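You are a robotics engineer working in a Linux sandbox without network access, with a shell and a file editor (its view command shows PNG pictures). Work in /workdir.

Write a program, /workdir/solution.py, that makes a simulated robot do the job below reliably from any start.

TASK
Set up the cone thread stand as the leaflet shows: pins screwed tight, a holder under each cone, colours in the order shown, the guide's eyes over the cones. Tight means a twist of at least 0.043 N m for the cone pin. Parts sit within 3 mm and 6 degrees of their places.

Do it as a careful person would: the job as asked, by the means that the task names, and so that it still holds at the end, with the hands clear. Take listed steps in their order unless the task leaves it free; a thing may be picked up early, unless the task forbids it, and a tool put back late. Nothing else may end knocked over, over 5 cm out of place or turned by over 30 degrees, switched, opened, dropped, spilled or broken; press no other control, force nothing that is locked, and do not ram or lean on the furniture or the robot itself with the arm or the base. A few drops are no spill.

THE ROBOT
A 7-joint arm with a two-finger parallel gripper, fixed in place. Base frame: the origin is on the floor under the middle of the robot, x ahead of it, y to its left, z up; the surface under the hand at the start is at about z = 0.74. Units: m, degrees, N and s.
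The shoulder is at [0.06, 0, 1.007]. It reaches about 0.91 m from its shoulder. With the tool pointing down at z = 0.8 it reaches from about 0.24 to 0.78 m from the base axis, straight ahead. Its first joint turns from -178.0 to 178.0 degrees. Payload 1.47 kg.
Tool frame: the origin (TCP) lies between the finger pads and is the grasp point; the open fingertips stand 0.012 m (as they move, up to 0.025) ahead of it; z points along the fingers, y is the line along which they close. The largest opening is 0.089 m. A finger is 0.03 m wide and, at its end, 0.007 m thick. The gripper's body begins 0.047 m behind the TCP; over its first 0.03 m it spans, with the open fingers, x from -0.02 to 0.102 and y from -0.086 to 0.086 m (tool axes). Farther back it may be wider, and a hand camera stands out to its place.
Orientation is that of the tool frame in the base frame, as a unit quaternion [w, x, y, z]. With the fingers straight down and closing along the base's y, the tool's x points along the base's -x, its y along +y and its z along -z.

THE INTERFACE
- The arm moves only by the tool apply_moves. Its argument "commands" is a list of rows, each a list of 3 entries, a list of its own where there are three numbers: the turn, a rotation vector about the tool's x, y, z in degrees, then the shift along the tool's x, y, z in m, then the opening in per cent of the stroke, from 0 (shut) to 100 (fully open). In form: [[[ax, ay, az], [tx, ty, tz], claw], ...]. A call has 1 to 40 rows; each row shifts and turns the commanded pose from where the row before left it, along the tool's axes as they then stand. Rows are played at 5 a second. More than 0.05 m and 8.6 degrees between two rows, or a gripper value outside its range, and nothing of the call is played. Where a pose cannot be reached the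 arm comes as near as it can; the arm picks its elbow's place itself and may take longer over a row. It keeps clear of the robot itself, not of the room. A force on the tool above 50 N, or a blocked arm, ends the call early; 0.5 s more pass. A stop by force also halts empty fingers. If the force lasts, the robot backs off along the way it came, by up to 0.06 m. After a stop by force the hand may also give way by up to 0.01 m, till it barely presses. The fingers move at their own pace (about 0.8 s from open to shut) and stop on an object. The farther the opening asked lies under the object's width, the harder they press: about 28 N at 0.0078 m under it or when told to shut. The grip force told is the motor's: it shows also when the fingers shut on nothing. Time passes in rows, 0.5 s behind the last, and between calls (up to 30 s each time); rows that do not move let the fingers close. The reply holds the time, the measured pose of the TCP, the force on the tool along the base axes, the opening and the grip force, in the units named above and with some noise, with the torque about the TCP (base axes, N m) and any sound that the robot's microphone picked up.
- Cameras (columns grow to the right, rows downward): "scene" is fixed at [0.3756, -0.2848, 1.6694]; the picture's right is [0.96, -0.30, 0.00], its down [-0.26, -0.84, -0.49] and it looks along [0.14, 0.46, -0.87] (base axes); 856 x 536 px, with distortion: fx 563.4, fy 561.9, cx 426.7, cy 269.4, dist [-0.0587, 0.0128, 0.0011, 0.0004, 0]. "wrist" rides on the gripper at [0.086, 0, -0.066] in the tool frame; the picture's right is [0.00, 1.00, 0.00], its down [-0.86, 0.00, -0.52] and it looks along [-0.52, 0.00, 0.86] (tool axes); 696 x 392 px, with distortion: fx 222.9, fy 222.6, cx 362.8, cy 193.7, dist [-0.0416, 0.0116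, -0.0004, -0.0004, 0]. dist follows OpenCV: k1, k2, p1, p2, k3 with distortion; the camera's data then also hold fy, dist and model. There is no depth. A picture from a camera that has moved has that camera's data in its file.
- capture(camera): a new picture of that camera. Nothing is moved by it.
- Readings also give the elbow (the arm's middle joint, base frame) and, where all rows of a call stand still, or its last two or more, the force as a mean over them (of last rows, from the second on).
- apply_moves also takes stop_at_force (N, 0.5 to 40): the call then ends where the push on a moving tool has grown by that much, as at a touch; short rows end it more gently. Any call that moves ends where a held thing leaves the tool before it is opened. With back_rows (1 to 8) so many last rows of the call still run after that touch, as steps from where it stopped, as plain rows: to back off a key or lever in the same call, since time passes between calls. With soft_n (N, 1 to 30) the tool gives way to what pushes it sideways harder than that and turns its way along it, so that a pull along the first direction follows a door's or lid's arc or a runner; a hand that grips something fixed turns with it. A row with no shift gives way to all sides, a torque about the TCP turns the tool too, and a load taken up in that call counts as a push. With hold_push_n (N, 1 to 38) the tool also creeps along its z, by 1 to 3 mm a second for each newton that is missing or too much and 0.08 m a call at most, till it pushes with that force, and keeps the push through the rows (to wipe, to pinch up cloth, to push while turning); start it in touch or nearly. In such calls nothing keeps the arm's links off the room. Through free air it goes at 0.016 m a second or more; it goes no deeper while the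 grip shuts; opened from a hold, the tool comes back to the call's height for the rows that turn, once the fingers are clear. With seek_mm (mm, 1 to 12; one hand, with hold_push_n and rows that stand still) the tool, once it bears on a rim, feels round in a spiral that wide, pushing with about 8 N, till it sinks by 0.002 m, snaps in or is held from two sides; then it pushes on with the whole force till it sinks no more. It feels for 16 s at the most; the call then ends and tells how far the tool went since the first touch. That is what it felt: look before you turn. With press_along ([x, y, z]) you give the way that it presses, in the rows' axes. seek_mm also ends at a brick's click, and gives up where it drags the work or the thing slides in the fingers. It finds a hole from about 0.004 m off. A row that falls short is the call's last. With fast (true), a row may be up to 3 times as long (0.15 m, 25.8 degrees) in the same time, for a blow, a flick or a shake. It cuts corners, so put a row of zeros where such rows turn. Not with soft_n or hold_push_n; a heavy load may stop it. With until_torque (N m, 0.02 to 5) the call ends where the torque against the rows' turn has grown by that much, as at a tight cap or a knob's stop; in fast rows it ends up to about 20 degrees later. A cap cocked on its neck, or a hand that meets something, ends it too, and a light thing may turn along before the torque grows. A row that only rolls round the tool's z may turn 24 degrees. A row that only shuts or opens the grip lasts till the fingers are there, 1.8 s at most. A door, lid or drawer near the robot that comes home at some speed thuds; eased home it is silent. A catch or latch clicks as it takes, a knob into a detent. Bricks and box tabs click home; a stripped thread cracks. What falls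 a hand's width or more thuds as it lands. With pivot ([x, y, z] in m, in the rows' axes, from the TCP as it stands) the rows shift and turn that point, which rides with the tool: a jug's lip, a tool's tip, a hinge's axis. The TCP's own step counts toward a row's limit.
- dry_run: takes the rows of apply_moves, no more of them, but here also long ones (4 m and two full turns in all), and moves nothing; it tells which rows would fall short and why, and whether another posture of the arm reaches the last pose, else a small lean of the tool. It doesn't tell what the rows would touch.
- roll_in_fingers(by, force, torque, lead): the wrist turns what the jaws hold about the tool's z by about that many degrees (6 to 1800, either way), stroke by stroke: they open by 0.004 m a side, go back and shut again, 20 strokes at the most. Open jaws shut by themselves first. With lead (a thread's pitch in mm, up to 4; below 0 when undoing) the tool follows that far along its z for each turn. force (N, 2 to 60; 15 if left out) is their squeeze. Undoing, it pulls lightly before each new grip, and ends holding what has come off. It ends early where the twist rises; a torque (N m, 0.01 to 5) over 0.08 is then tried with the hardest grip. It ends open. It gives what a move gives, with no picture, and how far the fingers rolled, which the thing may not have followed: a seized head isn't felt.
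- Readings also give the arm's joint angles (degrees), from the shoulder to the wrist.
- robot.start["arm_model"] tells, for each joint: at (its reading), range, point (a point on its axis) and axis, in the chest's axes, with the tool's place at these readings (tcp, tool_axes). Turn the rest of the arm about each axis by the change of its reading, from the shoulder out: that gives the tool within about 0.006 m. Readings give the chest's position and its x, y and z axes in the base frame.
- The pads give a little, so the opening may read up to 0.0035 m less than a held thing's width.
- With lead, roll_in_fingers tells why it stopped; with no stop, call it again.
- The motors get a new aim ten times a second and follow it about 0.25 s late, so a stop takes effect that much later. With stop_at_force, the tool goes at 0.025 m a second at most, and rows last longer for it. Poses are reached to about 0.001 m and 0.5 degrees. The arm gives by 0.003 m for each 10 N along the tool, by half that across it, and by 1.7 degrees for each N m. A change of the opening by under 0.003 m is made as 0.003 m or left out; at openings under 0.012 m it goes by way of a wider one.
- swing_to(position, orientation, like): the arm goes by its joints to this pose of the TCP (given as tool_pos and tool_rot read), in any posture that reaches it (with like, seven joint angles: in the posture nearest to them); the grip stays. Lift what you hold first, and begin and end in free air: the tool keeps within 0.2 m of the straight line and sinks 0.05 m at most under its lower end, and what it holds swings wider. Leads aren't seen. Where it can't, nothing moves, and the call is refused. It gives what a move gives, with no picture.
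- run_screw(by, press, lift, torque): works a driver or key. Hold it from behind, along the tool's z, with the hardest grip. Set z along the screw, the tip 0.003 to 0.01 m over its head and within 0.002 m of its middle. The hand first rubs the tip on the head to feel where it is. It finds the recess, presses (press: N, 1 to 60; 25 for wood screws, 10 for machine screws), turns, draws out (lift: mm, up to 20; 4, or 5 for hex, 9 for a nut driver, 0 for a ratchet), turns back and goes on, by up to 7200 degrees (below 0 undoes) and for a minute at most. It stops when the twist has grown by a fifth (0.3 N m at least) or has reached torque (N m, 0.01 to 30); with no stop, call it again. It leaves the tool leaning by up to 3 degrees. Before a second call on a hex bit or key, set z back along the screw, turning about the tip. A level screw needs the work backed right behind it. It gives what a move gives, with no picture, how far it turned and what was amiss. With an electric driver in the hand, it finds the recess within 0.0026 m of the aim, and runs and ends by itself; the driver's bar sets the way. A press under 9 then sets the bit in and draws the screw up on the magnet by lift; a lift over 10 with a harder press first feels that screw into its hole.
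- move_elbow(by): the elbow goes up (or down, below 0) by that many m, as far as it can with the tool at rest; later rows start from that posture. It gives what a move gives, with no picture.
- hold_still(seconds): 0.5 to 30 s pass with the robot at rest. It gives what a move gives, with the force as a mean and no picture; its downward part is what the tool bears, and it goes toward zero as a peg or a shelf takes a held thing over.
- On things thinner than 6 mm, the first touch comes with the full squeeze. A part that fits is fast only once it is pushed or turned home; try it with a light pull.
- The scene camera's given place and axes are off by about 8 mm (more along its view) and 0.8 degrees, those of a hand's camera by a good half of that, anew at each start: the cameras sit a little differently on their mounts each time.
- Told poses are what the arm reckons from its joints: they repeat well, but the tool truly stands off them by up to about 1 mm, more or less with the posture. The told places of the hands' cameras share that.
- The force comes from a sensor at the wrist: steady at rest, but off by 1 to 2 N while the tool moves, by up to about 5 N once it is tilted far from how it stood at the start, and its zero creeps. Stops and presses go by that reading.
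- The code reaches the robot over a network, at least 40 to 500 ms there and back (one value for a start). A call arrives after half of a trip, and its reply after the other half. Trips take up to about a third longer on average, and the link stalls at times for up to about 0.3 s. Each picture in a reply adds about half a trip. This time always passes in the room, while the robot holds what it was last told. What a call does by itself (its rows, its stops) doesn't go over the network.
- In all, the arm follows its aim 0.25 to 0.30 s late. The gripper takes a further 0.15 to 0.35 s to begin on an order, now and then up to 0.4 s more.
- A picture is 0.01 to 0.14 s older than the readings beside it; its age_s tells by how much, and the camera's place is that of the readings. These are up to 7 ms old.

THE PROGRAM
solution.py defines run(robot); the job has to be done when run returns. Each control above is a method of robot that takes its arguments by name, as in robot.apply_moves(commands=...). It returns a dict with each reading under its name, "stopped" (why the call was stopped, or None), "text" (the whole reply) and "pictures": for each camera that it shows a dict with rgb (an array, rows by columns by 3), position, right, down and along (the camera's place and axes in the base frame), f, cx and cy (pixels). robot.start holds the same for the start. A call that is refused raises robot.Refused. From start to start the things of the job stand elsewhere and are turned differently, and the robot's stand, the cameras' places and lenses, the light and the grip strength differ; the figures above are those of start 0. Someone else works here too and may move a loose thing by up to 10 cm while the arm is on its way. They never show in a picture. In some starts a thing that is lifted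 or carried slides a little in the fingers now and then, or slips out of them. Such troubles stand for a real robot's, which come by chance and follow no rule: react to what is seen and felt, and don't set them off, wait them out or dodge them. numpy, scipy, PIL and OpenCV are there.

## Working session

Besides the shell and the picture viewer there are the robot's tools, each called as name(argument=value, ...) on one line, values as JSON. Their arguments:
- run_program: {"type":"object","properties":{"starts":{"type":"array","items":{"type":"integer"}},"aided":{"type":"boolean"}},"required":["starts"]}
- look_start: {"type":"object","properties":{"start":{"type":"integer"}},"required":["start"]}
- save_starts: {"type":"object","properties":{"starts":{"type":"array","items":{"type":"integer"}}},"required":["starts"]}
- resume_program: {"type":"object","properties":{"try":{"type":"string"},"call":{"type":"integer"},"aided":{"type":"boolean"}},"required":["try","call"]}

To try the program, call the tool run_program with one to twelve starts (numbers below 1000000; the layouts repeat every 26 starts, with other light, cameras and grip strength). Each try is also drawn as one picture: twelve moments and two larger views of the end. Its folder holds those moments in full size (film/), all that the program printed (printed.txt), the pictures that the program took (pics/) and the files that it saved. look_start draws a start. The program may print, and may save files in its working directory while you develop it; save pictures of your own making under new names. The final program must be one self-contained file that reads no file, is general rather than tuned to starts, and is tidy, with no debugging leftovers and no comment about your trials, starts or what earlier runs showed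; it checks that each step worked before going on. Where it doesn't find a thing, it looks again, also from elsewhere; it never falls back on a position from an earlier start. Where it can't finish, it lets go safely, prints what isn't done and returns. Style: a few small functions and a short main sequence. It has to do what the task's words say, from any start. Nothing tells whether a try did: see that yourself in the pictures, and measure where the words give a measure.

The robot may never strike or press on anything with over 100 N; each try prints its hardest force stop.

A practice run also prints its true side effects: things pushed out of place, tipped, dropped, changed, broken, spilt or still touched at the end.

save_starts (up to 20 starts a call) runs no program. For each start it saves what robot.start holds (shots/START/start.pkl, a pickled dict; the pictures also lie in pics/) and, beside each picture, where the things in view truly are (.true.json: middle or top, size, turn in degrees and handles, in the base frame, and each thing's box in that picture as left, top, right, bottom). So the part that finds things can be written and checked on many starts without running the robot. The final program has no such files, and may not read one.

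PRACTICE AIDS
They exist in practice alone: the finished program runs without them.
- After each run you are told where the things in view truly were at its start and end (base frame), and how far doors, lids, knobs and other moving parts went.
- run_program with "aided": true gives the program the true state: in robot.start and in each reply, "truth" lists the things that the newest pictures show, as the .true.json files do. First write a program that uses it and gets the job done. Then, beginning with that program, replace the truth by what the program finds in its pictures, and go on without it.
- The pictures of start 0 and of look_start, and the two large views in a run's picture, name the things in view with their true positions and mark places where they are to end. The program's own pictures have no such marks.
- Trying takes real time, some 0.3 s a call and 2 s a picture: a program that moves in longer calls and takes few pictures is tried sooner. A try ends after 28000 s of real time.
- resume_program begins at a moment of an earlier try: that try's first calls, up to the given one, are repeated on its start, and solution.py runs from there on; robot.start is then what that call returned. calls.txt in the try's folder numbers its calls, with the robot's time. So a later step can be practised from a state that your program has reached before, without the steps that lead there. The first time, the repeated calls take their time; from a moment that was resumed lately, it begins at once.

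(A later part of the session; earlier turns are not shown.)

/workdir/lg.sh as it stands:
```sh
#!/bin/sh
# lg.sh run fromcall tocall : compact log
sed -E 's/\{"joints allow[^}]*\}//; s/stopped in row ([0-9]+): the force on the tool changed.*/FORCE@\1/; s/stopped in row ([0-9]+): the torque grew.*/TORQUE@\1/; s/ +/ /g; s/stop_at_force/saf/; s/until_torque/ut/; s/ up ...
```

View /workdir/tmp/a.png

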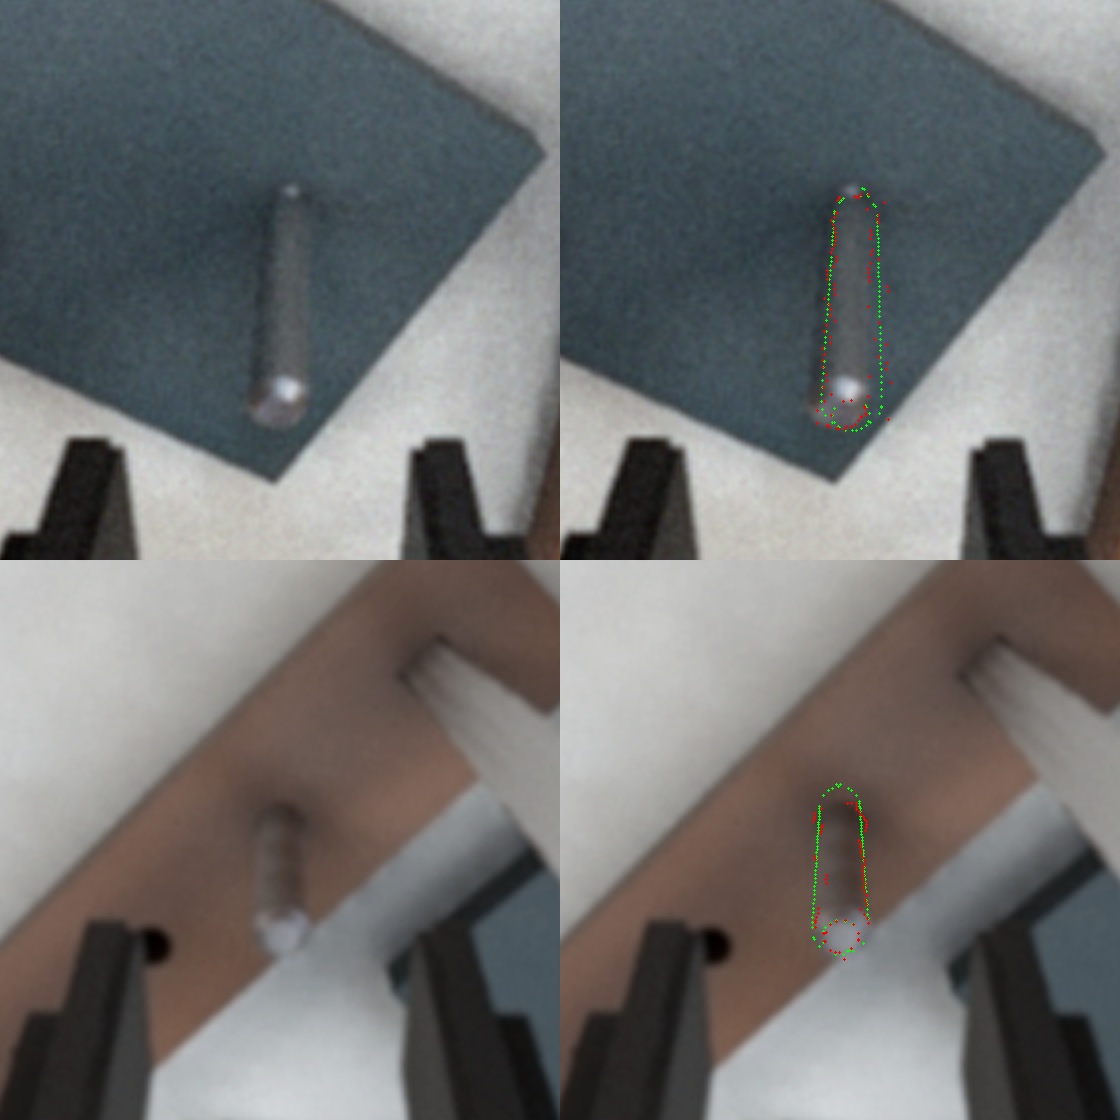

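```bash
cd /workdir && ./lg.sh 013_start6 36 72 150 | grep -v -E 'File|~~|\^\^' | head -60; echo; ./lg.sh 013_start5 226 240 150 | grep -v -E 'File|~~|\^\^' | head -20
```

```text
 88.6 #36 confirm base[263.7 447.6 740.5] y38.8
 88.6 #36 -> True base[263.4 447.6 740.4] y38.9 0.94
 88.6 #36 -> True 0.88 pin[212.9 382.2 754.1] y38.9
 88.6 #36 screw pin[213. 382.5 755.4] y38.9
 88.6 #36 best_stroke pin[213. 382.5 755.4] y38.9 .
 88.6 #36 -> ['0', '179.310', '300.000'] cpu0.3
 88.6 #36 reach_round pin[213. 382.5 755.4] y38.9 .
 88.6 #37 . 28 [213.6 382.3 882.4] h-142.0 t-0.2 F [ 0.1 0.3 -0.1] M0.000 w37.5 J3 19 J7 -151 
 96.0 #38 confirm pin[213. 382.5 755.4] y38.9
 96.0 #38 -> True pin[211.2 383.2 755.4] y38.9 0.63
 96.0 #39 . 3 [211.1 383.2 876.3] h-141.6 t-0.1 F [-0.1 0.2 0.1] M0.000 w37.5 J3 20 J7 -151 
 98.1 #40 . 4 {'saf': 8} [210.6 382.4 827.1] h-142.1 t0.4 F [0.4 0.5 0.2] M-0.010 w37.5 J3 20 J7 -149 
 101.4 #41 confirm pin[211.2 383.2 755.4] y38.9 2
 101.4 #41 -> True pin[211.5 383.8 755.4] y38.9 0.74
 101.4 #42 . 1 [210.6 382.5 827.2] h-142.1 t0.4 F [0.2 0.5 0.2] M0.000 w37.5 J3 20 J7 -149 
 103.1 #43 . 1 [210.6 382.5 827.2] h-142.1 t0.4 F [0.1 0.3 0.3] M0.000 w37.5 J3 20 J7 -149 
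 104.2 #44 . 1 [210.5 382.5 827.1] h-142.1 t0.4 F [0.1 0.8 0.1] M-0.010 w10.0 J3 20 J7 -149 
 105.9 #45 . 15 {'ut': 0.07} [211.5 382.4 826.4] h-82.1 t0.2 F [ 1.5 -2.5 2.8] M-0.010 w10.0 J3 14 J7 152 
 111.0 #46 . 1 [211.5 382.3 826.4] h-82.3 t0.2 F [ 0.3 0.1 -0.3] M0.000 w21.6 J3 14 J7 152 
 112.9 #47 . 15 [211. 382.9 826.7] h-141.7 t0.4 F [-0.2 -0.1 -0.1] M0.010 w21.6 J3 28 J7 -148 
 116.8 #48 . 1 [210.9 383.1 826.7] h-141.8 t0.3 F [-0.6 -0.1 -0.1] M0.000 w10.0 J3 28 J7 -148 
 118.5 #49 . 15 {'ut': 0.07} [211.3 382.8 826. ] h-82.3 t0.0 F [ 2.9 -0.1 1.8] M0.010 w10.0 J3 20 J7 152 
 123.2 #50 . 1 [210.2 383.7 825.3] h-81.8 t0.0 F [-0.3 0.3 -0.2] M0.000 w21.6 J3 20 J7 152 
 124.7 #51 . 15 [211.8 382.2 827.3] h-141.7 t0.1 F [-0.1 0. -0.1] M0.000 w21.6 J3 32 J7 -149 
 128.6 #52 . 1 [211.5 383.2 827.7] h-141.7 t0.1 F [-1.6 2. -0.1] M0.020 w10.0 J3 32 J7 -148 
 130.3 #53 . 15 {'ut': 0.07} [211.6 383.1 826.8] h-82.1 t-0.1 F [-1.5 2.4 1.2] M0.010 w10.0 J3 23 J7 152 
 134.6 #54 . 1 [211.9 382.3 826.4] h-81.8 t-0.0 F [-0.1 -0.1 -0.5] M0.000 w21.9 J3 23 J7 151 
 136.2 #55 . 15 [211.5 383. 827.4] h-141.7 t0.4 F [ 0.1 -0.1 -0.3] M0.000 w21.6 J3 35 J7 -148 
 140.0 #56 . 1 [211.3 383.2 827.4] h-141.8 t0.4 F [-0.6 0.8 -0.4] M0.010 w10.0 J3 35 J7 -148 
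 141.5 #57 . 15 {'ut': 0.07} [211.5 383.1 826.6] h-81.9 t0.2 F [-0.1 -1.1 2.3] M-0.010 w10.0 J3 25 J7 152 
 146.2 #58 . 1 [211.5 383.1 826.6] h-81.9 t0.2 F [ 0.6 -0.1 -0.3] M0.000 w21.6 J3 25 J7 152 
 147.7 #59 . 15 [211.5 383.5 827. ] h-141.8 t0.3 F [ 0.3 -0.1 -0.6] M0.000 w21.6 J3 38 J7 -147 
 151.7 #60 . 1 [211.6 383.5 827. ] h-141.8 t0.3 F [ 0. 0.2 -0.5] M0.000 w10.0 J3 38 J7 -147 
 153.3 #61 . 15 {'ut': 0.07} [211.4 383.4 826.2] h-82.1 t-0.1 F [ 0.1 0.4 -0.6] M-0.020 w10.0 J3 26 J7 152 
 158.4 #62 . 1 [211.4 383.4 826.2] h-82.1 t-0.1 F [ 0. 0.2 -0.7] M-0.010 w21.6 J3 26 J7 152 
 159.9 #63 . 15 [211. 382.6 826.7] h-142.1 t0.0 F [ 0.5 0.2 -0.2] M0.000 w21.6 J3 39 J7 -147 
 163.8 #64 . 1 [211.2 383. 826.8] h-142.1 t0.1 F [-0.4 1. 0. ] M0.000 w10.0 J3 39 J7 -147 
 165.5 #65 . 40 {'ut': 0.07} [211.6 382.5 826. ] h-81.8 t0.0 F [ 0. 1.3 -0.8] M-0.010 w10.0 J3 28 J7 152 
 175.2 #66 . 1 [212. 383.1 826.6] h-81.8 t0.0 F [ 0. -0.2 -0.2] M0.000 w21.9 J3 28 J7 152 
 177.5 #67 . 15 [210.8 382.1 827.5] h-142.0 t0.3 F [-0.1 0. -0.5] M0.000 w21.9 J3 39 J7 -147 
 181.4 #68 . 1 [210.5 382.4 827.5] h-142.1 t0.4 F [-0.7 1.1 -0.4] M-0.010 w10.0 J3 39 J7 -147 
 182.9 #69 . 40 {'ut': 0.07} [211.7 382. 827. ] h-82.1 t0.0 F [ 2.9 -1.2 -0.2] M0.000 w10.0 J3 28 J7 152 
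 193.3 #70 . 1 [210.4 382.9 828.3] h-81.9 t0.1 F [-0.1 -0.2 -0.2] M0.010 w21.9 J3 29 J7 152 
 194.9 #70 Traceback (most recent call last):
 try:_run(_R(robot))
 bench.screw(pin)
 r=f(*a,**k)
 arm.wind(-turned, 24, tilt, (centre - arm.tool[:3, 3]) * [1, 1, 0] + UP * (start[2, 3] - arm.tool[2, 3] - turned / 360 * PITCH))
 return self.play([[turn.tolist(), by.tolist(), self.claw] for by in shifts] + self.still(2), **options)
 self.state = self.robot.apply_moves(commands=rows[first:first + 40], **options)
 a=getattr(s.r,n)(**k);_S['n']+=1
Refused: row 1 steps farther than a row can; nothing moved


 503.8 #226 . 1 [638.7 295.7 827.7] h-122.8 t0.1 F [-0.4 0.2 0.9] M-0.010 w21.8 J3 -42 J7 132 
 505.4 #227 . 15 [638.7 296.8 827.8] h177.0 t0.3 F [-0.5 0. 0.5] M-0.010 w21.8 J3 11 J7 -145 
 509.3 #228 . 1 [638.7 296.5 827.9] h177.0 t0.3 F [-0.7 -0.4 0.5] M-0.010 w9.9 J3 11 J7 -145 
 510.9 #229 . 15 {'ut': 0.07} [638.7 295.9 827.2] h-123.2 t-0.0 F [-0.7 -0.1 3.1] M-0.020 w9.9 J3 -44 J7 131 
 515.1 #230 . 1 [638.2 295.8 826.7] h-123.2 t-0.0 F [-0.6 0. 0.7] M0.000 w21.8 J3 -44 J7 131 
 516.7 #231 . 15 [639. 296.1 827.5] h177.1 t0.2 F [-0.3 0.4 0.3] M-0.010 w21.8 J3 10 J7 -146 
 520.6 #232 . 1 [639.1 296.3 827.6] h177.1 t0.2 F [-0.2 0.8 0.3] M-0.030 w9.9 J3 10 J7 -146 
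 522.1 #233 . 40 {'ut': 0.07} [639. 296.1 827. ] h-122.8 t-0.1 F [ 0.3 0.2 -1.6] M-0.020 w9.9 J3 -44 J7 131 
 532.3 #234 . 1 [638.6 296.2 827.9] h-122.7 t0.2 F [-0.3 0.4 0.7] M-0.010 w21.8 J3 -44 J7 131 
 534.6 #235 . 15 [639.7 295.5 828.6] h177.3 t0.3 F [-0.5 0.4 0.6] M-0.010 w21.8 J3 11 J7 -145 
 538.5 #236 . 1 [639.7 296.2 828.7] h177.3 t0.2 F [0.2 1.9 0.6] M0.000 w9.9 J3 11 J7 -145 
 540.2 #237 . 40 {'ut': 0.07} [639.4 296.9 827.8] h-122.8 t-0.1 F [-1.6 2.6 0.5] M-0.010 w9.9 J3 -43 J7 131 
 549.1 #238 . 1 [640.2 295.9 829.2] h-122.8 t-0.1 F [-0.3 0.4 0.6] M-0.010 w21.8 J3 -44 J7 131 
 550.6 #238 Traceback (most recent call last):
 try:_run(_R(robot))
 bench.screw(pin)
 r=f(*a,**k)
 arm.wind(-turned, 24, tilt, (centre - arm.tool[:3, 3]) * [1, 1, 0] + UP * (start[2, 3] - arm.tool[2, 3] - turned / 360 * PITCH))
 return self.play([[turn.tolist(), by.tolist(), self.claw] for by in shifts] + self.still(2), **options)
 self.state = self.robot.apply_moves(commands=rows[first:first + 40], **options)
```

```bash
cd /workdir && ./lg.sh 013_start7 36 280 150 | grep -v -E 'File|~~|\^\^' | awk '{print $2,$4,$5,$6,$7,$8,$9,$10,$11,$12,$13,$14,$15,$16,$17,$18,$19,$20}' | sed -n '1,50p;130,175p' | cut -c1-120
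```

```text
#36 28 [523.3 316.3 880.6] h-175.8 t-0.0 F [-0.5 -1. -0.1] M0.000 w37.6 J3 33 J7 -139 
#37 move_ 0 {'by': 0.1} [523.6 316.3 881.1] h-175.8 t-0.0 F [-0.4 -0.3 -0.5] M0.000 w37.6 J3 15
#38 pin[522.5 315.1 754.4] y-85.2             
#38 True pin[523.1 315.8 754.4] y-85.2 0.63           
#39 3 [522.8 316. 875.6] h-175.8 t0.0 F [-0.5 -0.4 -0.3] M0.000 w37.6 J3 15 J7 -145 
#40 4 {'saf': 8} [523. 315.5 826.1] h-175.8 t-0.0 F [-0.6 -0.4 -0.3] M0.010 w37.6 J3 15 J7
#41 pin[523.1 315.8 754.4] y-85.2 2            
#41 True pin[523. 315.8 754.4] y-85.2 0.74           
#42 1 [523.1 315.5 826.2] h-175.8 t-0.0 F [-0.4 -0.9 -0.7] M0.000 w37.6 J3 15 J7 -144 
#43 1 [523.1 315.5 826.2] h-175.8 t-0.0 F [-0.6 -0.3 -0.5] M0.010 w37.6 J3 15 J7 -144 
#44 1 [523. 316.3 826.1] h-175.8 t-0.0 F [-0.2 1.9 -0.2] M0.010 w10.0 J3 15 J7 -144 
#45 15 {'ut': 0.07} [522.4 316.8 825.3] h-115.9 t-0.4 F [-2.6 0.4 0.8] M-0.010 w10.0 J3 -39 J7
#46 1 [523.3 316.1 824.6] h-115.9 t-0.4 F [-0.9 -0.1 -0.2] M0.000 w21.6 J3 -39 J7 133 
#47 15 [522.6 316. 826.5] h-175.6 t-0.0 F [-0.4 0. -0.1] M0.000 w21.6 J3 15 J7 -144 
#48 1 [522.6 316.2 826.5] h-175.6 t-0.0 F [-0.5 0.4 -0.4] M0.000 w10.0 J3 15 J7 -144 
#49 15 {'ut': 0.07} [522.1 316.5 825.6] h-115.4 t-0.1 F [-0.3 -0.4 -0.2] M-0.010 w10.0 J3 -39 J7
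#50 1 [522.1 316.5 825.6] h-115.4 t-0.1 F [-0.1 -0.1 -0.3] M0.000 w22.0 J3 -39 J7 133 
#51 15 [522. 315.9 826.3] h-175.8 t-0.1 F [-0.4 -0.3 -0.7] M0.000 w22.0 J3 14 J7 -144 
#52 1 [521.9 316.1 826.3] h-175.8 t-0.1 F [-0.3 0. -0.8] M0.000 w10.0 J3 14 J7 -144 
#53 15 {'ut': 0.07} [521.9 316.2 825.4] h-115.9 t-0.3 F [-1.3 -0.4 3. ] M-0.010 w10.0 J3 -39
#54 1 [522.1 316.1 824.3] h-115.9 t-0.3 F [-0.4 -0.6 0.1] M0.000 w22.0 J3 -39 J7 133 
#55 15 [522.5 316.2 827.1] h-175.9 t-0.2 F [-0.3 -0.6 0.2] M-0.010 w22.0 J3 15 J7 -144 
#56 1 [522.5 316.2 827.1] h-176.0 t-0.2 F [-0.5 -0.7 0.4] M-0.010 w10.0 J3 15 J7 -144 
#57 15 {'ut': 0.07} [522.2 316.6 826.4] h-116.1 t-0.0 F [-1.1 -1. 3. ] M0.000 w10.0 J3 -38
#58 1 [522.1 316.5 825.3] h-115.7 t-0.0 F [-0.4 -0.3 0.2] M0.010 w21.6 J3 -38 J7 134 
#59 15 [522.2 316.6 826.6] h-175.3 t-0.2 F [-0.5 -0.4 -0.4] M-0.010 w21.6 J3 15 J7 -144 
#60 1 [522.3 316.3 826.6] h-175.3 t-0.2 F [-0.7 -0.8 0.1] M0.000 w10.0 J3 15 J7 -144 
#61 15 {'ut': 0.07} [522.3 316.6 825.7] h-115.5 t-0.2 F [-0.4 -0.8 0. ] M0.000 w10.0 J3 -39
#62 1 [522.3 316.6 825.7] h-115.4 t-0.2 F [-0.4 -0.4 -0.2] M0.000 w22.0 J3 -39 J7 133 
#63 15 [522.3 316.9 826.2] h-175.6 t-0.1 F [ 0.2 -0.4 -0.3] M0.010 w22.0 J3 15 J7 -144
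#64 1 [522.3 316.4 826.2] h-175.6 t-0.1 F [-0.4 -1.3 0. ] M0.010 w10.0 J3 15 J7 -144
#65 40 {'ut': 0.07} [522.2 316.5 825.5] h-115.5 t-0.0 F [ 0.9 0.3 -0.1] M-0.010 w10.0 J3 -38
#66 1 [522. 316.5 826.5] h-115.5 t-0.0 F [-0.5 -0.3 0.2] M0.010 w22.0 J3 -38 J7 133 
#67 15 [522.3 316.4 826.2] h-175.6 t-0.1 F [-0.3 -0.3 -0.4] M0.010 w22.0 J3 15 J7 -144 
#68 1 [522.3 316.4 826.2] h-175.6 t-0.1 F [-0.6 -0.7 -0.2] M0.010 w10.0 J3 15 J7 -144 
#69 40 {'ut': 0.07} [522.2 316.6 825.6] h-115.6 t-0.1 F [0.5 0.4 0. ] M-0.010 w10.0 J3 -38
#70 1 [522.3 316.7 826.3] h-115.6 t0.1 F [-0.4 -0.6 -0.1] M0.000 w21.6 J3 -38 J7 134 
#71 15 [522.3 316.4 826.6] h-175.8 t-0.2 F [-0.3 -0.7 -0.2] M0.000 w21.6 J3 15 J7 -144 
#72 1 [522.4 316.3 826.6] h-175.8 t-0.2 F [-0.2 -0.9 -0.3] M0.010 w10.0 J3 15 J7 -144 
#73 40 {'ut': 0.07} [522.1 315.7 826.5] h124.7 t0.2 F [-0.3 -0.6 -0.2] M-0.040 w10.0 J3 4 J7
#74 3 [522. 315.9 826.5] h120.0 t0.1 F [-0.3 -0.6 0.1] M0.060 w10.0 J3 3 J7 -84 
#75 3 [521.9 316.2 826.5] h115.1 t0.3 F [-0.7 0.3 -0.1] M0.050 w10.0 J3 2 J7 -80 
#76 3 [522. 316.4 826.6] h110.0 t0.3 F [-2.2 1.6 0. ] M0.030 w10.0 J3 2 J7 -75
#77 3 [522.1 316. 826.6] h104.9 t0.3 F [-1.3 0.7 -0.6] M0.040 w10.0 J3 1 J7 -70 
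#78 3 [522.2 315.6 826.7] h99.8 t0.2 F [-1.1 -0.4 -0.2] M0.060 w10.0 J3 0 J7 -66 
#79 3 [522.1 315.4 826.7] h95.1 t0.2 F [-0.2 -0.7 -0.3] M0.050 w10.0 J3 -0 J7 -61 
#80 3 [522.1 315.1 826.7] h89.9 t0.2 F [-0.8 -0.9 0. ] M0.030 w10.0 J3 -1 J7 -56
#81 3 [522. 315.5 826.7] h84.9 t0.1 F [-0.4 -1.6 0.3] M0.070 w10.0 J3 -2 J7 -52 
#82 3 [522. 315.6 826.7] h79.9 t0.2 F [-0.4 -0.1 0.4] M0.040 w10.0 J3 -3 J7 -47 
#83 3 [521.9 315.6 826.7] h75.0 t0.2 F [-0.5 -0.7 -0.1] M0.050 w10.0 J3 -4 J7 -42 
#163 3 [521.5 316. 826.3] h6.5 t-0.1 F [-1.9 1.7 1. ] M0.070 w10.0 J3 -15 J7 22
#164 3 [521.4 316.1 826.3] h1.6 t-0.2 F [-2.2 1.8 0.7] M0.040 w10.0 J3 -16 J7 26 
#165 3 [521.3 316.1 826.2] h-3.2 t-0.3 F [-1.7 1.5 1. ] M0.040 w10.0 J3 -17 J7 30
#166 3 [521.7 316.1 826.2] h-8.3 t-0.4 F [-1.8 2.1 0.3] M0.090 w10.0 J3 -17 J7 35 
#167 1 [521.7 316.1 826.2] h-8.3 t-0.4 F [-1.6 1.9 0.4] M0.060 w10.0 J3 -17 J7 35 
#168 1 [521.7 316.1 826.2] h-8.4 t-0.4 F [-1.7 2.1 0.1] M0.070 w10.0 J3 -17 J7 35 
#169 1 [521.7 316.1 826.2] h-8.4 t-0.4 F [-1.7 2.3 0.2] M0.060 w10.0 J3 -17 J7 35 
#170 3 [521.8 316.2 826.4] h-13.4 t-0.1 F [0.1 0.3 0.2] M0.040 w10.0 J3 -18 J7 40 
#171 3 [521.6 316.3 826.4] h-18.4 t-0.2 F [-0.6 0.5 0.4] M0.030 w10.0 J3 -19 J7 45 
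#172 3 [521.9 316.2 826.4] h-23.5 t-0.2 F [0.5 0.4 0.2] M0.030 w10.0 J3 -20 J7 50 
#173 3 [521.7 316.3 826.4] h-28.5 t-0.2 F [0.2 0.5 0.5] M0.050 w10.0 J3 -21 J7 54 
#174 3 [521.7 316.4 826.4] h-33.4 t-0.2 F [-0.2 0.3 0.5] M0.040 w10.0 J3 -21 J7 59 
#175 3 [521.7 316.4 826.4] h-38.3 t-0.3 F [-1.3 1.9 0.7] M0.070 w10.0 J3 -22 J7 63 
#176 3 [522. 316.1 826.4] h-43.6 t-0.4 F [-0.7 1.1 0.9] M0.040 w10.0 J3 -23 J7 68 
#177 3 [521.8 316.3 826.4] h-48.5 t0.0 F [0.5 0.8 0.4] M0.040 w10.0 J3 -24 J7 73 
#178 3 [521.8 316.3 826.4] h-53.3 t-0.0 F [2.3 2.2 0.2] M0.070 w10.0 J3 -25 J7 77 
#179 3 [521.7 316.3 826.4] h-58.4 t-0.0 F [2.6 2.2 0.3] M0.070 w10.0 J3 -26 J7 82 
#180 3 [521.6 316.6 826.4] h-63.6 t-0.1 F [1.6 3.1 0.4] M0.060 w10.0 J3 -26 J7 87 
#181 3 [521.7 316.7 826.4] h-68.5 t-0.1 F [1.1 3.1 0.2] M-0.010 w10.0 J3 -27 J7 91 
#182 3 [521.9 316.3 826.4] h-73.4 t-0.4 F [1.7 2.9 0.3] M0.060 w10.0 J3 -28 J7 96 
#183 3 [522.1 316.1 826.3] h-78.7 t-0.4 F [2.6 2.1 0.5] M0.050 w10.0 J3 -29 J7 101 
#184 3 [522.1 316.3 826.3] h-83.5 t-0.4 F [0.4 1. 0.6] M0.040 w10.0 J3 -30 J7 105 
#185 3 [522.2 316.1 826.3] h-88.5 t-0.2 F [0.9 1. 0.3] M0.010 w10.0 J3 -30 J7 110 
#186 3 [522.2 315.9 826.3] h-93.6 t-0.3 F [0.3 0.6 0.7] M0.040 w10.0 J3 -31 J7 114 
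#187 3 [522.2 315.7 826.3] h-98.3 t-0.3 F [ 0.5 -0.4 0.3] M0.060 w10.0 J3 -32 J7 119
#188 3 [522.2 316. 826.3] h-103.4 t-0.3 F [0.7 0. 0.4] M0.070 w10.0 J3 -33 J7 124 
#189 3 [522. 315.6 826.3] h-108.3 t-0.4 F [0.3 0.2 0.7] M0.050 w10.0 J3 -34 J7 128 
#190 3 [521.8 315.2 826.3] h-113.5 t-0.5 F [-0.2 -0.1 1. ] M0.040 w10.0 J3 -35 J7 133
#191 1 [521.8 315.3 826.3] h-113.5 t-0.5 F [ 0.1 -0.1 0.9] M0.010 w21.6 J3 -35 J7 133
#192 15 [521.4 315.5 826.3] h-175.8 t-0.0 F [ 0.6 -0.1 0.3] M0.010 w21.6 J3 18 J7 -142
#193 1 [521.4 316.2 826.4] h-175.8 t-0.0 F [0.3 0.8 0.7] M0.020 w10.0 J3 18 J7 -142 
#194 3 [521.4 316.2 826.4] h179.3 t0.1 F [-1.6 1.6 0.7] M0.060 w10.0 J3 18 J7 -138 
#195 3 [521.7 316.2 826.4] h174.5 t0.2 F [-1.9 2.5 0.7] M0.070 w10.0 J3 17 J7 -134 
#196 3 [522. 316.4 826.2] h169.3 t0.2 F [0.2 1.3 0.7] M0.050 w10.0 J3 16 J7 -129 
#197 3 [521.7 316.5 826.2] h164.3 t0.3 F [-1.1 2. 0.2] M0.080 w10.0 J3 13 J7 -125 
#198 1 [521.7 316.5 826.2] h164.3 t0.3 F [-1. 2.1 0.3] M0.080 w10.0 J3 13 J7 -125 
#199 1 [521.7 316.5 826.2] h164.1 t0.3 F [-1.2 2.3 0.3] M0.070 w10.0 J3 13 J7 -125 
#200 1 [521.7 316.5 826.2] h164.1 t0.3 F [-1.2 2.4 0.4] M0.060 w10.0 J3 13 J7 -125 
#201 3 [521.9 316.4 826.2] h159.3 t0.1 F [-0.2 1.3 0.6] M-0.030 w10.0 J3 12 J7 -120 
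#202 3 [521.7 316.5 826.2] h154.2 t0.1 F [-1.1 2.3 0.8] M0.070 w10.0 J3 11 J7 -115 
#203 3 [522. 316.3 826.2] h149.3 t0.1 F [1.9 2.6 0.2] M0.050 w10.0 J3 10 J7 -111 
#204 3 [521.7 316.5 826.2] h144.5 t0.1 F [1.4 2.9 0.4] M0.080 w10.0 J3 10 J7 -106 
#205 1 [521.7 316.5 826.2] h144.5 t0.1 F [1.3 3.1 0.3] M0.070 w10.0 J3 10 J7 -106 
#206 1 [521.7 316.5 826.2] h144.5 t0.1 F [1.3 3. 0.4] M0.060 w10.0 J3 10 J7 -106 
#207 1 [521.7 316.5 826.2] h144.5 t0.1 F [1.3 2.8 0.1] M0.050 w10.0 J3 10 J7 -106 
#208 3 [521.9 316.3 826.2] h139.4 t0.1 F [ 1.5 3.2 -0.1] M0.050 w10.0 J3 9 J7 -102
```

```bash
cd /workdir && ./lg.sh 013_start9 20 640 150 | grep -v -E 'File|~~|\^\^' | grep -E 'screw|best_|TROUBLE|inspect|search|let_go' ; ./lg.sh 013_start9 36 640 150 | grep -E ' \. [0-9]' | awk '{print $2,$4,$5,$6,$7,$8,$9,$10,$11,$12,$13,$14,$15,$16,$17,$18,$19,$20}' | sed -n '8,24p;100,112p;560,575p' | cut -c1-120
```

```text
 35.8 #20 best_grip pin[461.9 477.7 744.3] y-0.7 . 0.021 .
 81.7 #33 let_go pin[460.5 475.6 744.3] y-0.7 [677.3 402.6 756.1] h-1.5 t180.0
 84.5 #35 inspect pin[677.3 402.6 756.1] y178.5
 84.5 #36 screw pin[677. 402.8 756. ] y178.6
 84.5 #36 best_stroke pin[677. 402.8 756. ] y178.6 .
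 188.0 #86 let_go pin[677.9 402.1 756. ] y178.6 [677.9 402.1 750. ] h-1.4 t180.0
 191.1 #88 inspect pin[677.9 402.1 750. ] y178.6
 191.1 #89 best_grip pin[506.9 477.1 744.3] y-0.7 . 0.021 .
 211.0 #101 let_go pin[506.1 475.7 744.3] y-0.7 [597.8 403. 755.5] h-1.6 t180.0
 213.8 #103 inspect pin[597.8 403. 755.5] y178.4
 213.8 #104 screw pin[597.9 403.3 755.3] y178.3
 213.8 #104 best_stroke pin[597.9 403.3 755.3] y178.3 .
 966.6 #635 !! TROUBLE the pin didn't get tight
 bench.screw(pin)
#46 1 [673.9 402.2 830.6] h-17.0 t15.1 F [-0.4 0.4 0.3] M-0.020 w22.1 J3 -14 J7 55 
#47 16 [676. 397.6 830.6] h93.2 t15.0 F [-0.2 0. 0.2] M0.000 w22.1 J3 22 J7 -62 
#48 1 [676.8 397.8 830.4] h93.1 t15.0 F [2.3 1. 0.1] M-0.010 w10.1 J3 21 J7 -62 
#49 16 {'ut': 0.07} [672.6 403.3 830.2] h-16.8 t15.1 F [2.1 1.7 0.2] M-0.020 w10.1 J3 -13 J7
#50 1 [671.6 403. 830.4] h-16.8 t15.1 F [-0.4 0.1 0.2] M-0.010 w21.6 J3 -13 J7 55 
#51 16 [676.5 397.6 830.2] h93.1 t14.9 F [-0.1 0.3 0.3] M0.000 w21.6 J3 22 J7 -62 
#52 1 [676.9 397.6 830.2] h93.1 t14.9 F [1.2 0.8 0.1] M-0.010 w10.1 J3 22 J7 -62 
#53 16 {'ut': 0.07} [672.5 403.2 829.6] h-16.9 t15.0 F [2.6 5.5 0.3] M0.000 w10.1 J3 -12 J7
#54 1 [672.6 403.2 829.5] h-16.9 t14.9 F [-0.1 0.3 0.2] M-0.020 w21.6 J3 -12 J7 55 
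#55 16 [675.9 397.1 830.7] h93.0 t14.8 F [-0.2 0.3 0.3] M0.000 w21.6 J3 22 J7 -62 
#56 1 [677. 396.9 831.2] h92.9 t14.8 F [2.7 1.2 0.1] M-0.010 w10.1 J3 22 J7 -62 
#57 16 {'ut': 0.07} [671.6 403.5 830.6] h-16.8 t15.1 F [2.3 4.8 0. ] M0.010 w10.1 J3 -12
#58 1 [671.6 403.5 830.6] h-16.9 t15.1 F [-0.4 0.6 0.1] M-0.030 w21.6 J3 -12 J7 55 
#59 16 [674.8 396.6 831.1] h92.9 t15.0 F [-0.4 0.1 0. ] M-0.020 w21.6 J3 23 J7 -61
#60 1 [676.9 396.5 831.2] h92.8 t15.0 F [4.1 1.8 0.2] M-0.030 w10.1 J3 23 J7 -61 
#61 16 {'ut': 0.07} [671.4 403.5 830.9] h-16.7 t15.0 F [3.5 4.6 0. ] M0.020 w10.1 J3 -11
#62 1 [671.5 403.5 831. ] h-16.8 t15.0 F [-0.3 0.2 0.2] M-0.010 w21.6 J3 -11 J7 55
#142 1 [596.8 400.3 828.9] h117.2 t8.2 F [ 0. 0.1 -0.3] M0.010 w21.6 J3 19 J7 -79
#143 6 [598.2 402.9 828. ] h146.6 t8.2 F [ 0.2 0.3 -0.2] M0.010 w21.6 J3 24 J7
#144 1 [597.6 402.5 827.9] h146.6 t8.2 F [-2.3 -1.6 0.7] M0.010 w10.1 J3 24 J7 -106 
#145 6 {'ut': 0.07} [597.3 402.3 827.8] h116.7 t8.0 F [-0.1 -0.3 0. ] M0.020 w10.1 J3 20
#146 1 [597.3 402.3 827.9] h116.7 t8.0 F [ 0.2 0.3 -0.3] M0.020 w22.1 J3 20 J7 -78
#147 6 [598.6 402.8 828.2] h146.7 t8.0 F [0.1 0.2 0. ] M0.010 w22.1 J3 24 J7 -106
#148 1 [598. 401.9 828. ] h146.7 t8.0 F [-1.8 -1.7 0.6] M0.010 w10.1 J3 24 J7 -106
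#149 6 {'ut': 0.07} [597.5 401.4 827.9] h116.9 t8.0 F [-0.1 0. -0.3] M0.000 w10.1 J3 20 J7
#150 1 [597.4 401.8 828.2] h116.9 t8.0 F [ 0. 0.3 -0.4] M0.010 w22.1 J3 20 J7 -78
#151 6 [598.6 402.4 828.7] h146.9 t8.0 F [0.3 0.7 0. ] M0.020 w22.1 J3 24 J7 -106
#152 1 [598.2 401.9 828.7] h146.9 t8.0 F [-1.6 -1.5 0.4] M0.030 w10.1 J3 24 J7 -106 
#153 6 {'ut': 0.07} [597.7 401.3 828.5] h116.6 t8.0 F [-0.2 0.2 -0.1] M0.010 w10.1 J3 20 J7
#154 1 [597.7 401.3 828.6] h116.6 t8.0 F [ 0.1 0.4 -0.3] M0.020 w21.6 J3 20 J7 -78
#602 3 [599.3 399.9 828.8] h136.9 t8.4 F [-0.9 2.2 0. ] M0.050 w10.1 J3 28 J7 -95
#603 3 [599. 400.1 828.9] h131.8 t8.4 F [-1.5 0.7 -0.1] M0.060 w10.1 J3 28 J7 -90 
#604 3 [598.8 399.9 828.9] h126.6 t8.4 F [-0.7 0.1 0. ] M0.040 w10.1 J3 27 J7 -86
#605 3 [598.6 399.9 828.9] h121.9 t8.5 F [-1.3 0. -0.2] M0.050 w10.1 J3 26 J7 -81 
#606 3 [598.5 399.5 828.8] h116.9 t8.3 F [-0.6 -0.8 0.1] M0.070 w10.1 J3 25 J7 -76 
#607 1 [598.5 399.5 828.8] h116.9 t8.3 F [-0.5 -0.2 -0.4] M-0.010 w22.1 J3 25 J7 -76 
#608 6 [599.6 400.1 827.5] h146.5 t8.1 F [-0.6 -0.4 -0.1] M-0.010 w22.1 J3 30 J7 -104 
#609 1 [599.9 400.5 827.6] h146.4 t8.2 F [1.1 1.6 0. ] M-0.010 w10.1 J3 30 J7 -104
#610 3 [599.4 400.4 827.6] h141.7 t8.2 F [-0.2 2.5 0. ] M0.080 w10.1 J3 29 J7 -100
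#611 1 [599.4 400.4 827.6] h141.7 t8.2 F [-0.2 2.6 -0.2] M0.070 w10.1 J3 29 J7 -100 
#612 1 [599.4 400.4 827.6] h141.7 t8.2 F [-0.1 2.4 -0.2] M0.040 w10.1 J3 29 J7 -100 
#613 1 [599.4 400.4 827.6] h141.7 t8.2 F [-0.3 2.3 -0.1] M0.020 w10.1 J3 29 J7 -100 
#614 3 [599.5 400. 827.5] h136.7 t8.3 F [-0.8 2.5 -0.1] M0.060 w10.1 J3 28 J7 -95 
#615 3 [599.2 399.9 827.5] h131.9 t8.3 F [-1.1 1.2 -0.1] M0.070 w10.1 J3 28 J7 -90 
#616 3 [598.8 400.2 827.4] h126.7 t8.4 F [-1.4 0.7 -0.3] M0.040 w10.1 J3 27 J7 -86 
#617 3 [598.8 399.8 827.4] h121.9 t8.5 F [-1.9 2.1 -0.4] M0.030 w10.1 J3 26 J7 -81 
```

```bash
cd /workdir && ./lg.sh 013_start10 530 604 190 | grep -v -E 'File|~~|\^\^' | head -90
```

```text
1106.2 #530 . 1 [502.3 315.5 855.9] h52.6 t0.5 F [ 0.7 0. -0.1] M-0.010 w70.9 J3 -2 J7 -18 
1108.2 #531 . 4 [501.7 315.4 910.6] h52.6 t0.5 F [ 0.8 0. -0.3] M-0.010 w70.9 J3 -2 J7 -18 
1109.9 #531 inspect purplecone[502.1 316.2 762.3] y-97.8
1109.9 #532 confirm base[521. 313.7 740.3] y-97.8
1109.9 #532 -> True base[521.2 313.7 740.3] y-97.8 0.85
1109.9 #532 -> True 0.91 purplecone[502.4 316.8 763.1] y-97.8
1109.9 #532 fit orangecone[393.5 316.2 739.9] y0.0 (80, -19)
1109.9 #532 take orangecone[393.5 316.2 739.9] y0.0 . 0.086
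1109.9 #532 reach_round orangecone[393.5 316.2 739.9] y0.0 .
1109.9 #532 best_grip orangecone[393.5 316.2 739.9] y0.0 . 0.086 .
1109.9 #532 -> ['1.661', '0', '0'] cpu0.5
1109.9 #533 . 12 [394.3 316.1 888.9] h0.1 t0.0 F [ 0.6 0.1 -0.3] M-0.010 w70.9 J3 -1 J7 43 
1114.6 #534 confirm orangecone[393.5 316.2 739.9] y0.0
1114.6 #534 -> True orangecone[393.7 314.1 740.1] y0.0 0.96
1114.6 #535 . 3 [393.5 314.3 883.8] h0.1 t-0.1 F [ 0.9 0.2 -0.2] M-0.010 w70.9 J3 -1 J7 43 
1116.7 #536 . 4 {'saf': 8} [393.2 314.2 834.2] h-0.2 t0.2 F [ 0.8 0. -0.3] M-0.010 w70.9 J3 -1 J7 44 
1120.0 #537 confirm orangecone[393.7 314.1 740.1] y0.0 2
1120.0 #537 -> True orangecone[394.4 314. 741.2] y0.0 0.93
1120.0 #538 . 1 [393.2 314.1 834.2] h-0.2 t0.1 F [ 0.5 0.1 -0.3] M-0.010 w43.9 J3 -1 J7 43 
1123.0 #539 . 6 [393.6 314.1 888.9] h-0.2 t0.2 F [ 0.6 -0.1 -1.1] M-0.010 w43.9 J3 -0 J7 44 
1125.1 #539 aim . 0.086
1125.1 #540 . 14 [490.4 236.1 941. ] h52.0 t-0.0 F [ 0.7 0.1 -1.1] M-0.010 w43.9 J3 -6 J7 -24 
1129.1 #541 check_load
1129.1 #541 -> load [ 2. -0.4 92.5] [ 0.2 -0.2 0.2] 0.9
1129.1 #541 confirm base[521.2 313.7 740.3] y-97.8
1129.1 #541 -> True base[522. 313.8 740.1] y-97.9 0.81
1129.1 #541 -> [491.5 234.9 854.6] h51.9 t0.2 cpu0.3
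1129.1 #541 seat [491.5 234.9 854.6] h51.9 t0.2 0.068
1129.1 #542 . 3 [491.7 234.2 930.9] h52.0 t0.2 F [ 0.6 0.1 -1.1] M0.000 w43.9 J3 -6 J7 -24 
1131.3 #543 . 3 [491.5 235.7 925.3] h52.0 t0.2 F [ 0.6 -0.1 -1.4] M0.000 w43.9 J3 -6 J7 -24 
1132.8 #544 . 27 {'saf': 4} [491.8 235.4 856. ] h52.0 t0.2 F [ 1.1 -0.1 0. ] M-0.010 w43.9 J3 -9 J7 -26 FORCE@26
1138.9 #544 let_go orangecone[394.4 314. 741.2] y0.0 [492.2 237.2 762.1] h82.1 t180.0
1138.9 #545 . 1 [491.8 235.4 856. ] h52.0 t0.2 F [ 0.6 -0.2 -0.3] M-0.010 w71.3 J3 -9 J7 -26 
1140.6 #546 . 4 [491.3 235. 911. ] h52.0 t0.2 F [ 0.6 0. -0.3] M-0.010 w71.3 J3 -9 J7 -25 
1142.3 #546 inspect orangecone[492.2 237.2 762.1] y-97.9
1142.3 #547 confirm base[522. 313.8 740.1] y-97.9
1142.3 #547 -> True base[522.3 313.7 740.2] y-97.9 0.79
1142.3 #547 -> True 0.93 orangecone[493. 238. 763.5] y-97.9
1142.3 #547 fit mast[602. 475.4 744.6] y-0.7 (0, 41)
1142.3 #547 take mast[602. 475.4 744.6] y-0.7 . 0.048
1142.3 #547 reach_round mast[602. 475.4 744.6] y-0.7 .
1142.3 #547 best_grip mast[602. 475.4 744.6] y-0.7 . 0.048 .
1142.3 #547 -> ['2.225', '0', '15'] cpu0.1
1142.3 #548 . 13 [598.3 475.6 972.9] h-0.6 t15.3 F [ 0.7 -0.2 -0.4] M-0.010 w39.9 J3 -11 J7 45 
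1146.7 #549 confirm mast[602. 475.4 744.6] y-0.7
1146.7 #549 -> True mast[600. 475.8 744.5] y-0.0 0.81
1146.7 #550 . 3 [596. 475.7 967.9] h-0.1 t14.6 F [ 0.7 0.1 -0.3] M-0.020 w39.9 J3 -11 J7 44 
1148.9 #551 . 4 {'saf': 8} [596.6 475.7 918.6] h-0.1 t14.9 F [ 0.6 -0.2 -0.3] M0.000 w39.9 J3 -14 J7 44 
1152.2 #552 confirm mast[600. 475.8 744.5] y-0.0 2
1152.2 #552 -> True mast[599.7 475.6 744.3] y0.8 0.74
1152.2 #553 . 1 [596.3 475.7 918.3] h-0.1 t15.1 F [ 0.7 -0.3 -0.3] M-0.020 w11.9 J3 -14 J7 44 
1154.5 #554 . 6 [596.2 475.8 973.5] h-0.1 t15.1 F [ 0.4 -0.2 -1.2] M0.000 w11.9 J3 -14 J7 43 
1156.7 #554 aim . 0.048
1156.7 #555 . 11 [559.5 308.8 979.5] h-8.8 t15.2 F [ 0.6 -0.1 -1. ] M-0.020 w11.9 J3 -18 J7 47 
1159.8 #556 check_load
1159.8 #556 -> load [-42.7 -1.1 168.8] [15.3 0.1 0.9] 0.93
1159.8 #556 confirm base[522.3 313.7 740.2] y-97.9
1159.8 #556 -> True base[520.5 315.2 740.3] y-97.8 0.7
1159.8 #556 -> [557.7 309.3 932.4] h-8.7 t15.3 cpu0.2
1159.8 #556 seat [557.7 309.3 932.4] h-8.7 t15.3 0.030
1159.8 #557 . 3 [557.9 309.2 970.6] h-8.9 t15.0 F [ 0.8 -0.2 -1.1] M-0.010 w11.9 J3 -17 J7 47 
1162.0 #558 . 3 [557.4 309.7 965.7] h-8.8 t15.6 F [ 0.5 -0.2 -1.1] M0.000 w11.9 J3 -17 J7 48 
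1163.5 #559 . 15 {'saf': 4} [558.1 309.2 931.9] h-8.4 t15.2 F [ 0.7 -0.5 0.2] M-0.010 w11.9 J3 -17 J7 48 FORCE@15
1167.4 #559 let_go mast[599.7 475.6 744.3] y0.8 [561.1 309.6 758.3] h82.2 t180.0
1167.4 #560 . 1 [558.1 309.2 931.9] h-8.4 t15.2 F [ 0.7 -0.1 -0.3] M-0.020 w39.9 J3 -17 J7 48 
1169.2 #561 . 4 [558.3 309.4 987. ] h-8.4 t15.2 F [ 0.6 -0.2 -0.5] M-0.020 w39.9 J3 -17 J7 47 
1170.9 #561 inspect mast[561.1 309.6 758.3] y-97.8
1170.9 #562 confirm base[520.5 315.2 740.3] y-97.8
1170.9 #562 -> True base[519.8 314.9 739.8] y-97.8 0.65
1170.9 #562 -> True 0.87 mast[560.1 309.4 756.5] y-97.9 up1
1170.9 #562 fit guide[556. 647.8 740.1] y-16.9 (0, 41)
1170.9 #562 take guide[556. 647.8 740.1] y-16.9 . 0.038
1170.9 #562 reach_round guide[556. 647.8 740.1] y-16.9 .
1170.9 #562 best_grip guide[556. 647.8 740.1] y-16.9 . 0.038 .
1170.9 #562 -> ['3.948', '90', '30'] cpu0.0
1170.9 #563 . 20 [553.5 641. 831.6] h73.1 t29.9 F [ 0.6 0. -0.2] M0.050 w54.1 J3 12 J7 -28 
1176.7 #564 confirm guide[556. 647.8 740.1] y-16.9
1176.7 #564 -> True guide[551. 645.6 740. ] y-16.8 0.46
1176.7 #565 . 3 [548.6 637.6 825.7] h73.1 t29.9 F [ 0.3 0.2 -0.3] M0.040 w54.1 J3 12 J7 -28 
1179.0 #566 . 4 {'saf': 8} [549. 638.9 776.8] h73.1 t29.9 F [ 0.6 0. -0.2] M0.060 w54.1 J3 12 J7 -29 
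1182.3 #567 confirm guide[551. 645.6 740. ] y-16.8 2
1182.3 #567 -> True guide[551.4 645.5 740.2] y-16.8 0.58
1182.3 #568 . 1 [549.1 638.9 777. ] h73.1 t29.9 F [0.7 0. 0. ] M0.060 w26.1 J3 12 J7 -29 
1184.7 #569 . 6 [548.8 638.6 832.2] h73.1 t29.9 F [ 0.6 0.2 -0.5] M0.060 w26.1 J3 10 J7 -29 
1186.8 #569 aim . 0.038
1186.8 #570 . 19 [554.8 310. 991.8] h-7.7 t30.1 F [ 0.8 -0.2 -0.5] M-0.010 w26.1 J3 -21 J7 63 
1191.9 #571 check_load
1191.9 #571 !! TROUBLE the guide isn't seen in the fingers
1191.9 #571 aim . 0.038
1191.9 #572 . 3 [553.5 310.5 992.5] h-7.6 t30.1 F [ 0.7 -0.2 -0.5] M-0.010 w26.1 J3 -21 J7 63 
```

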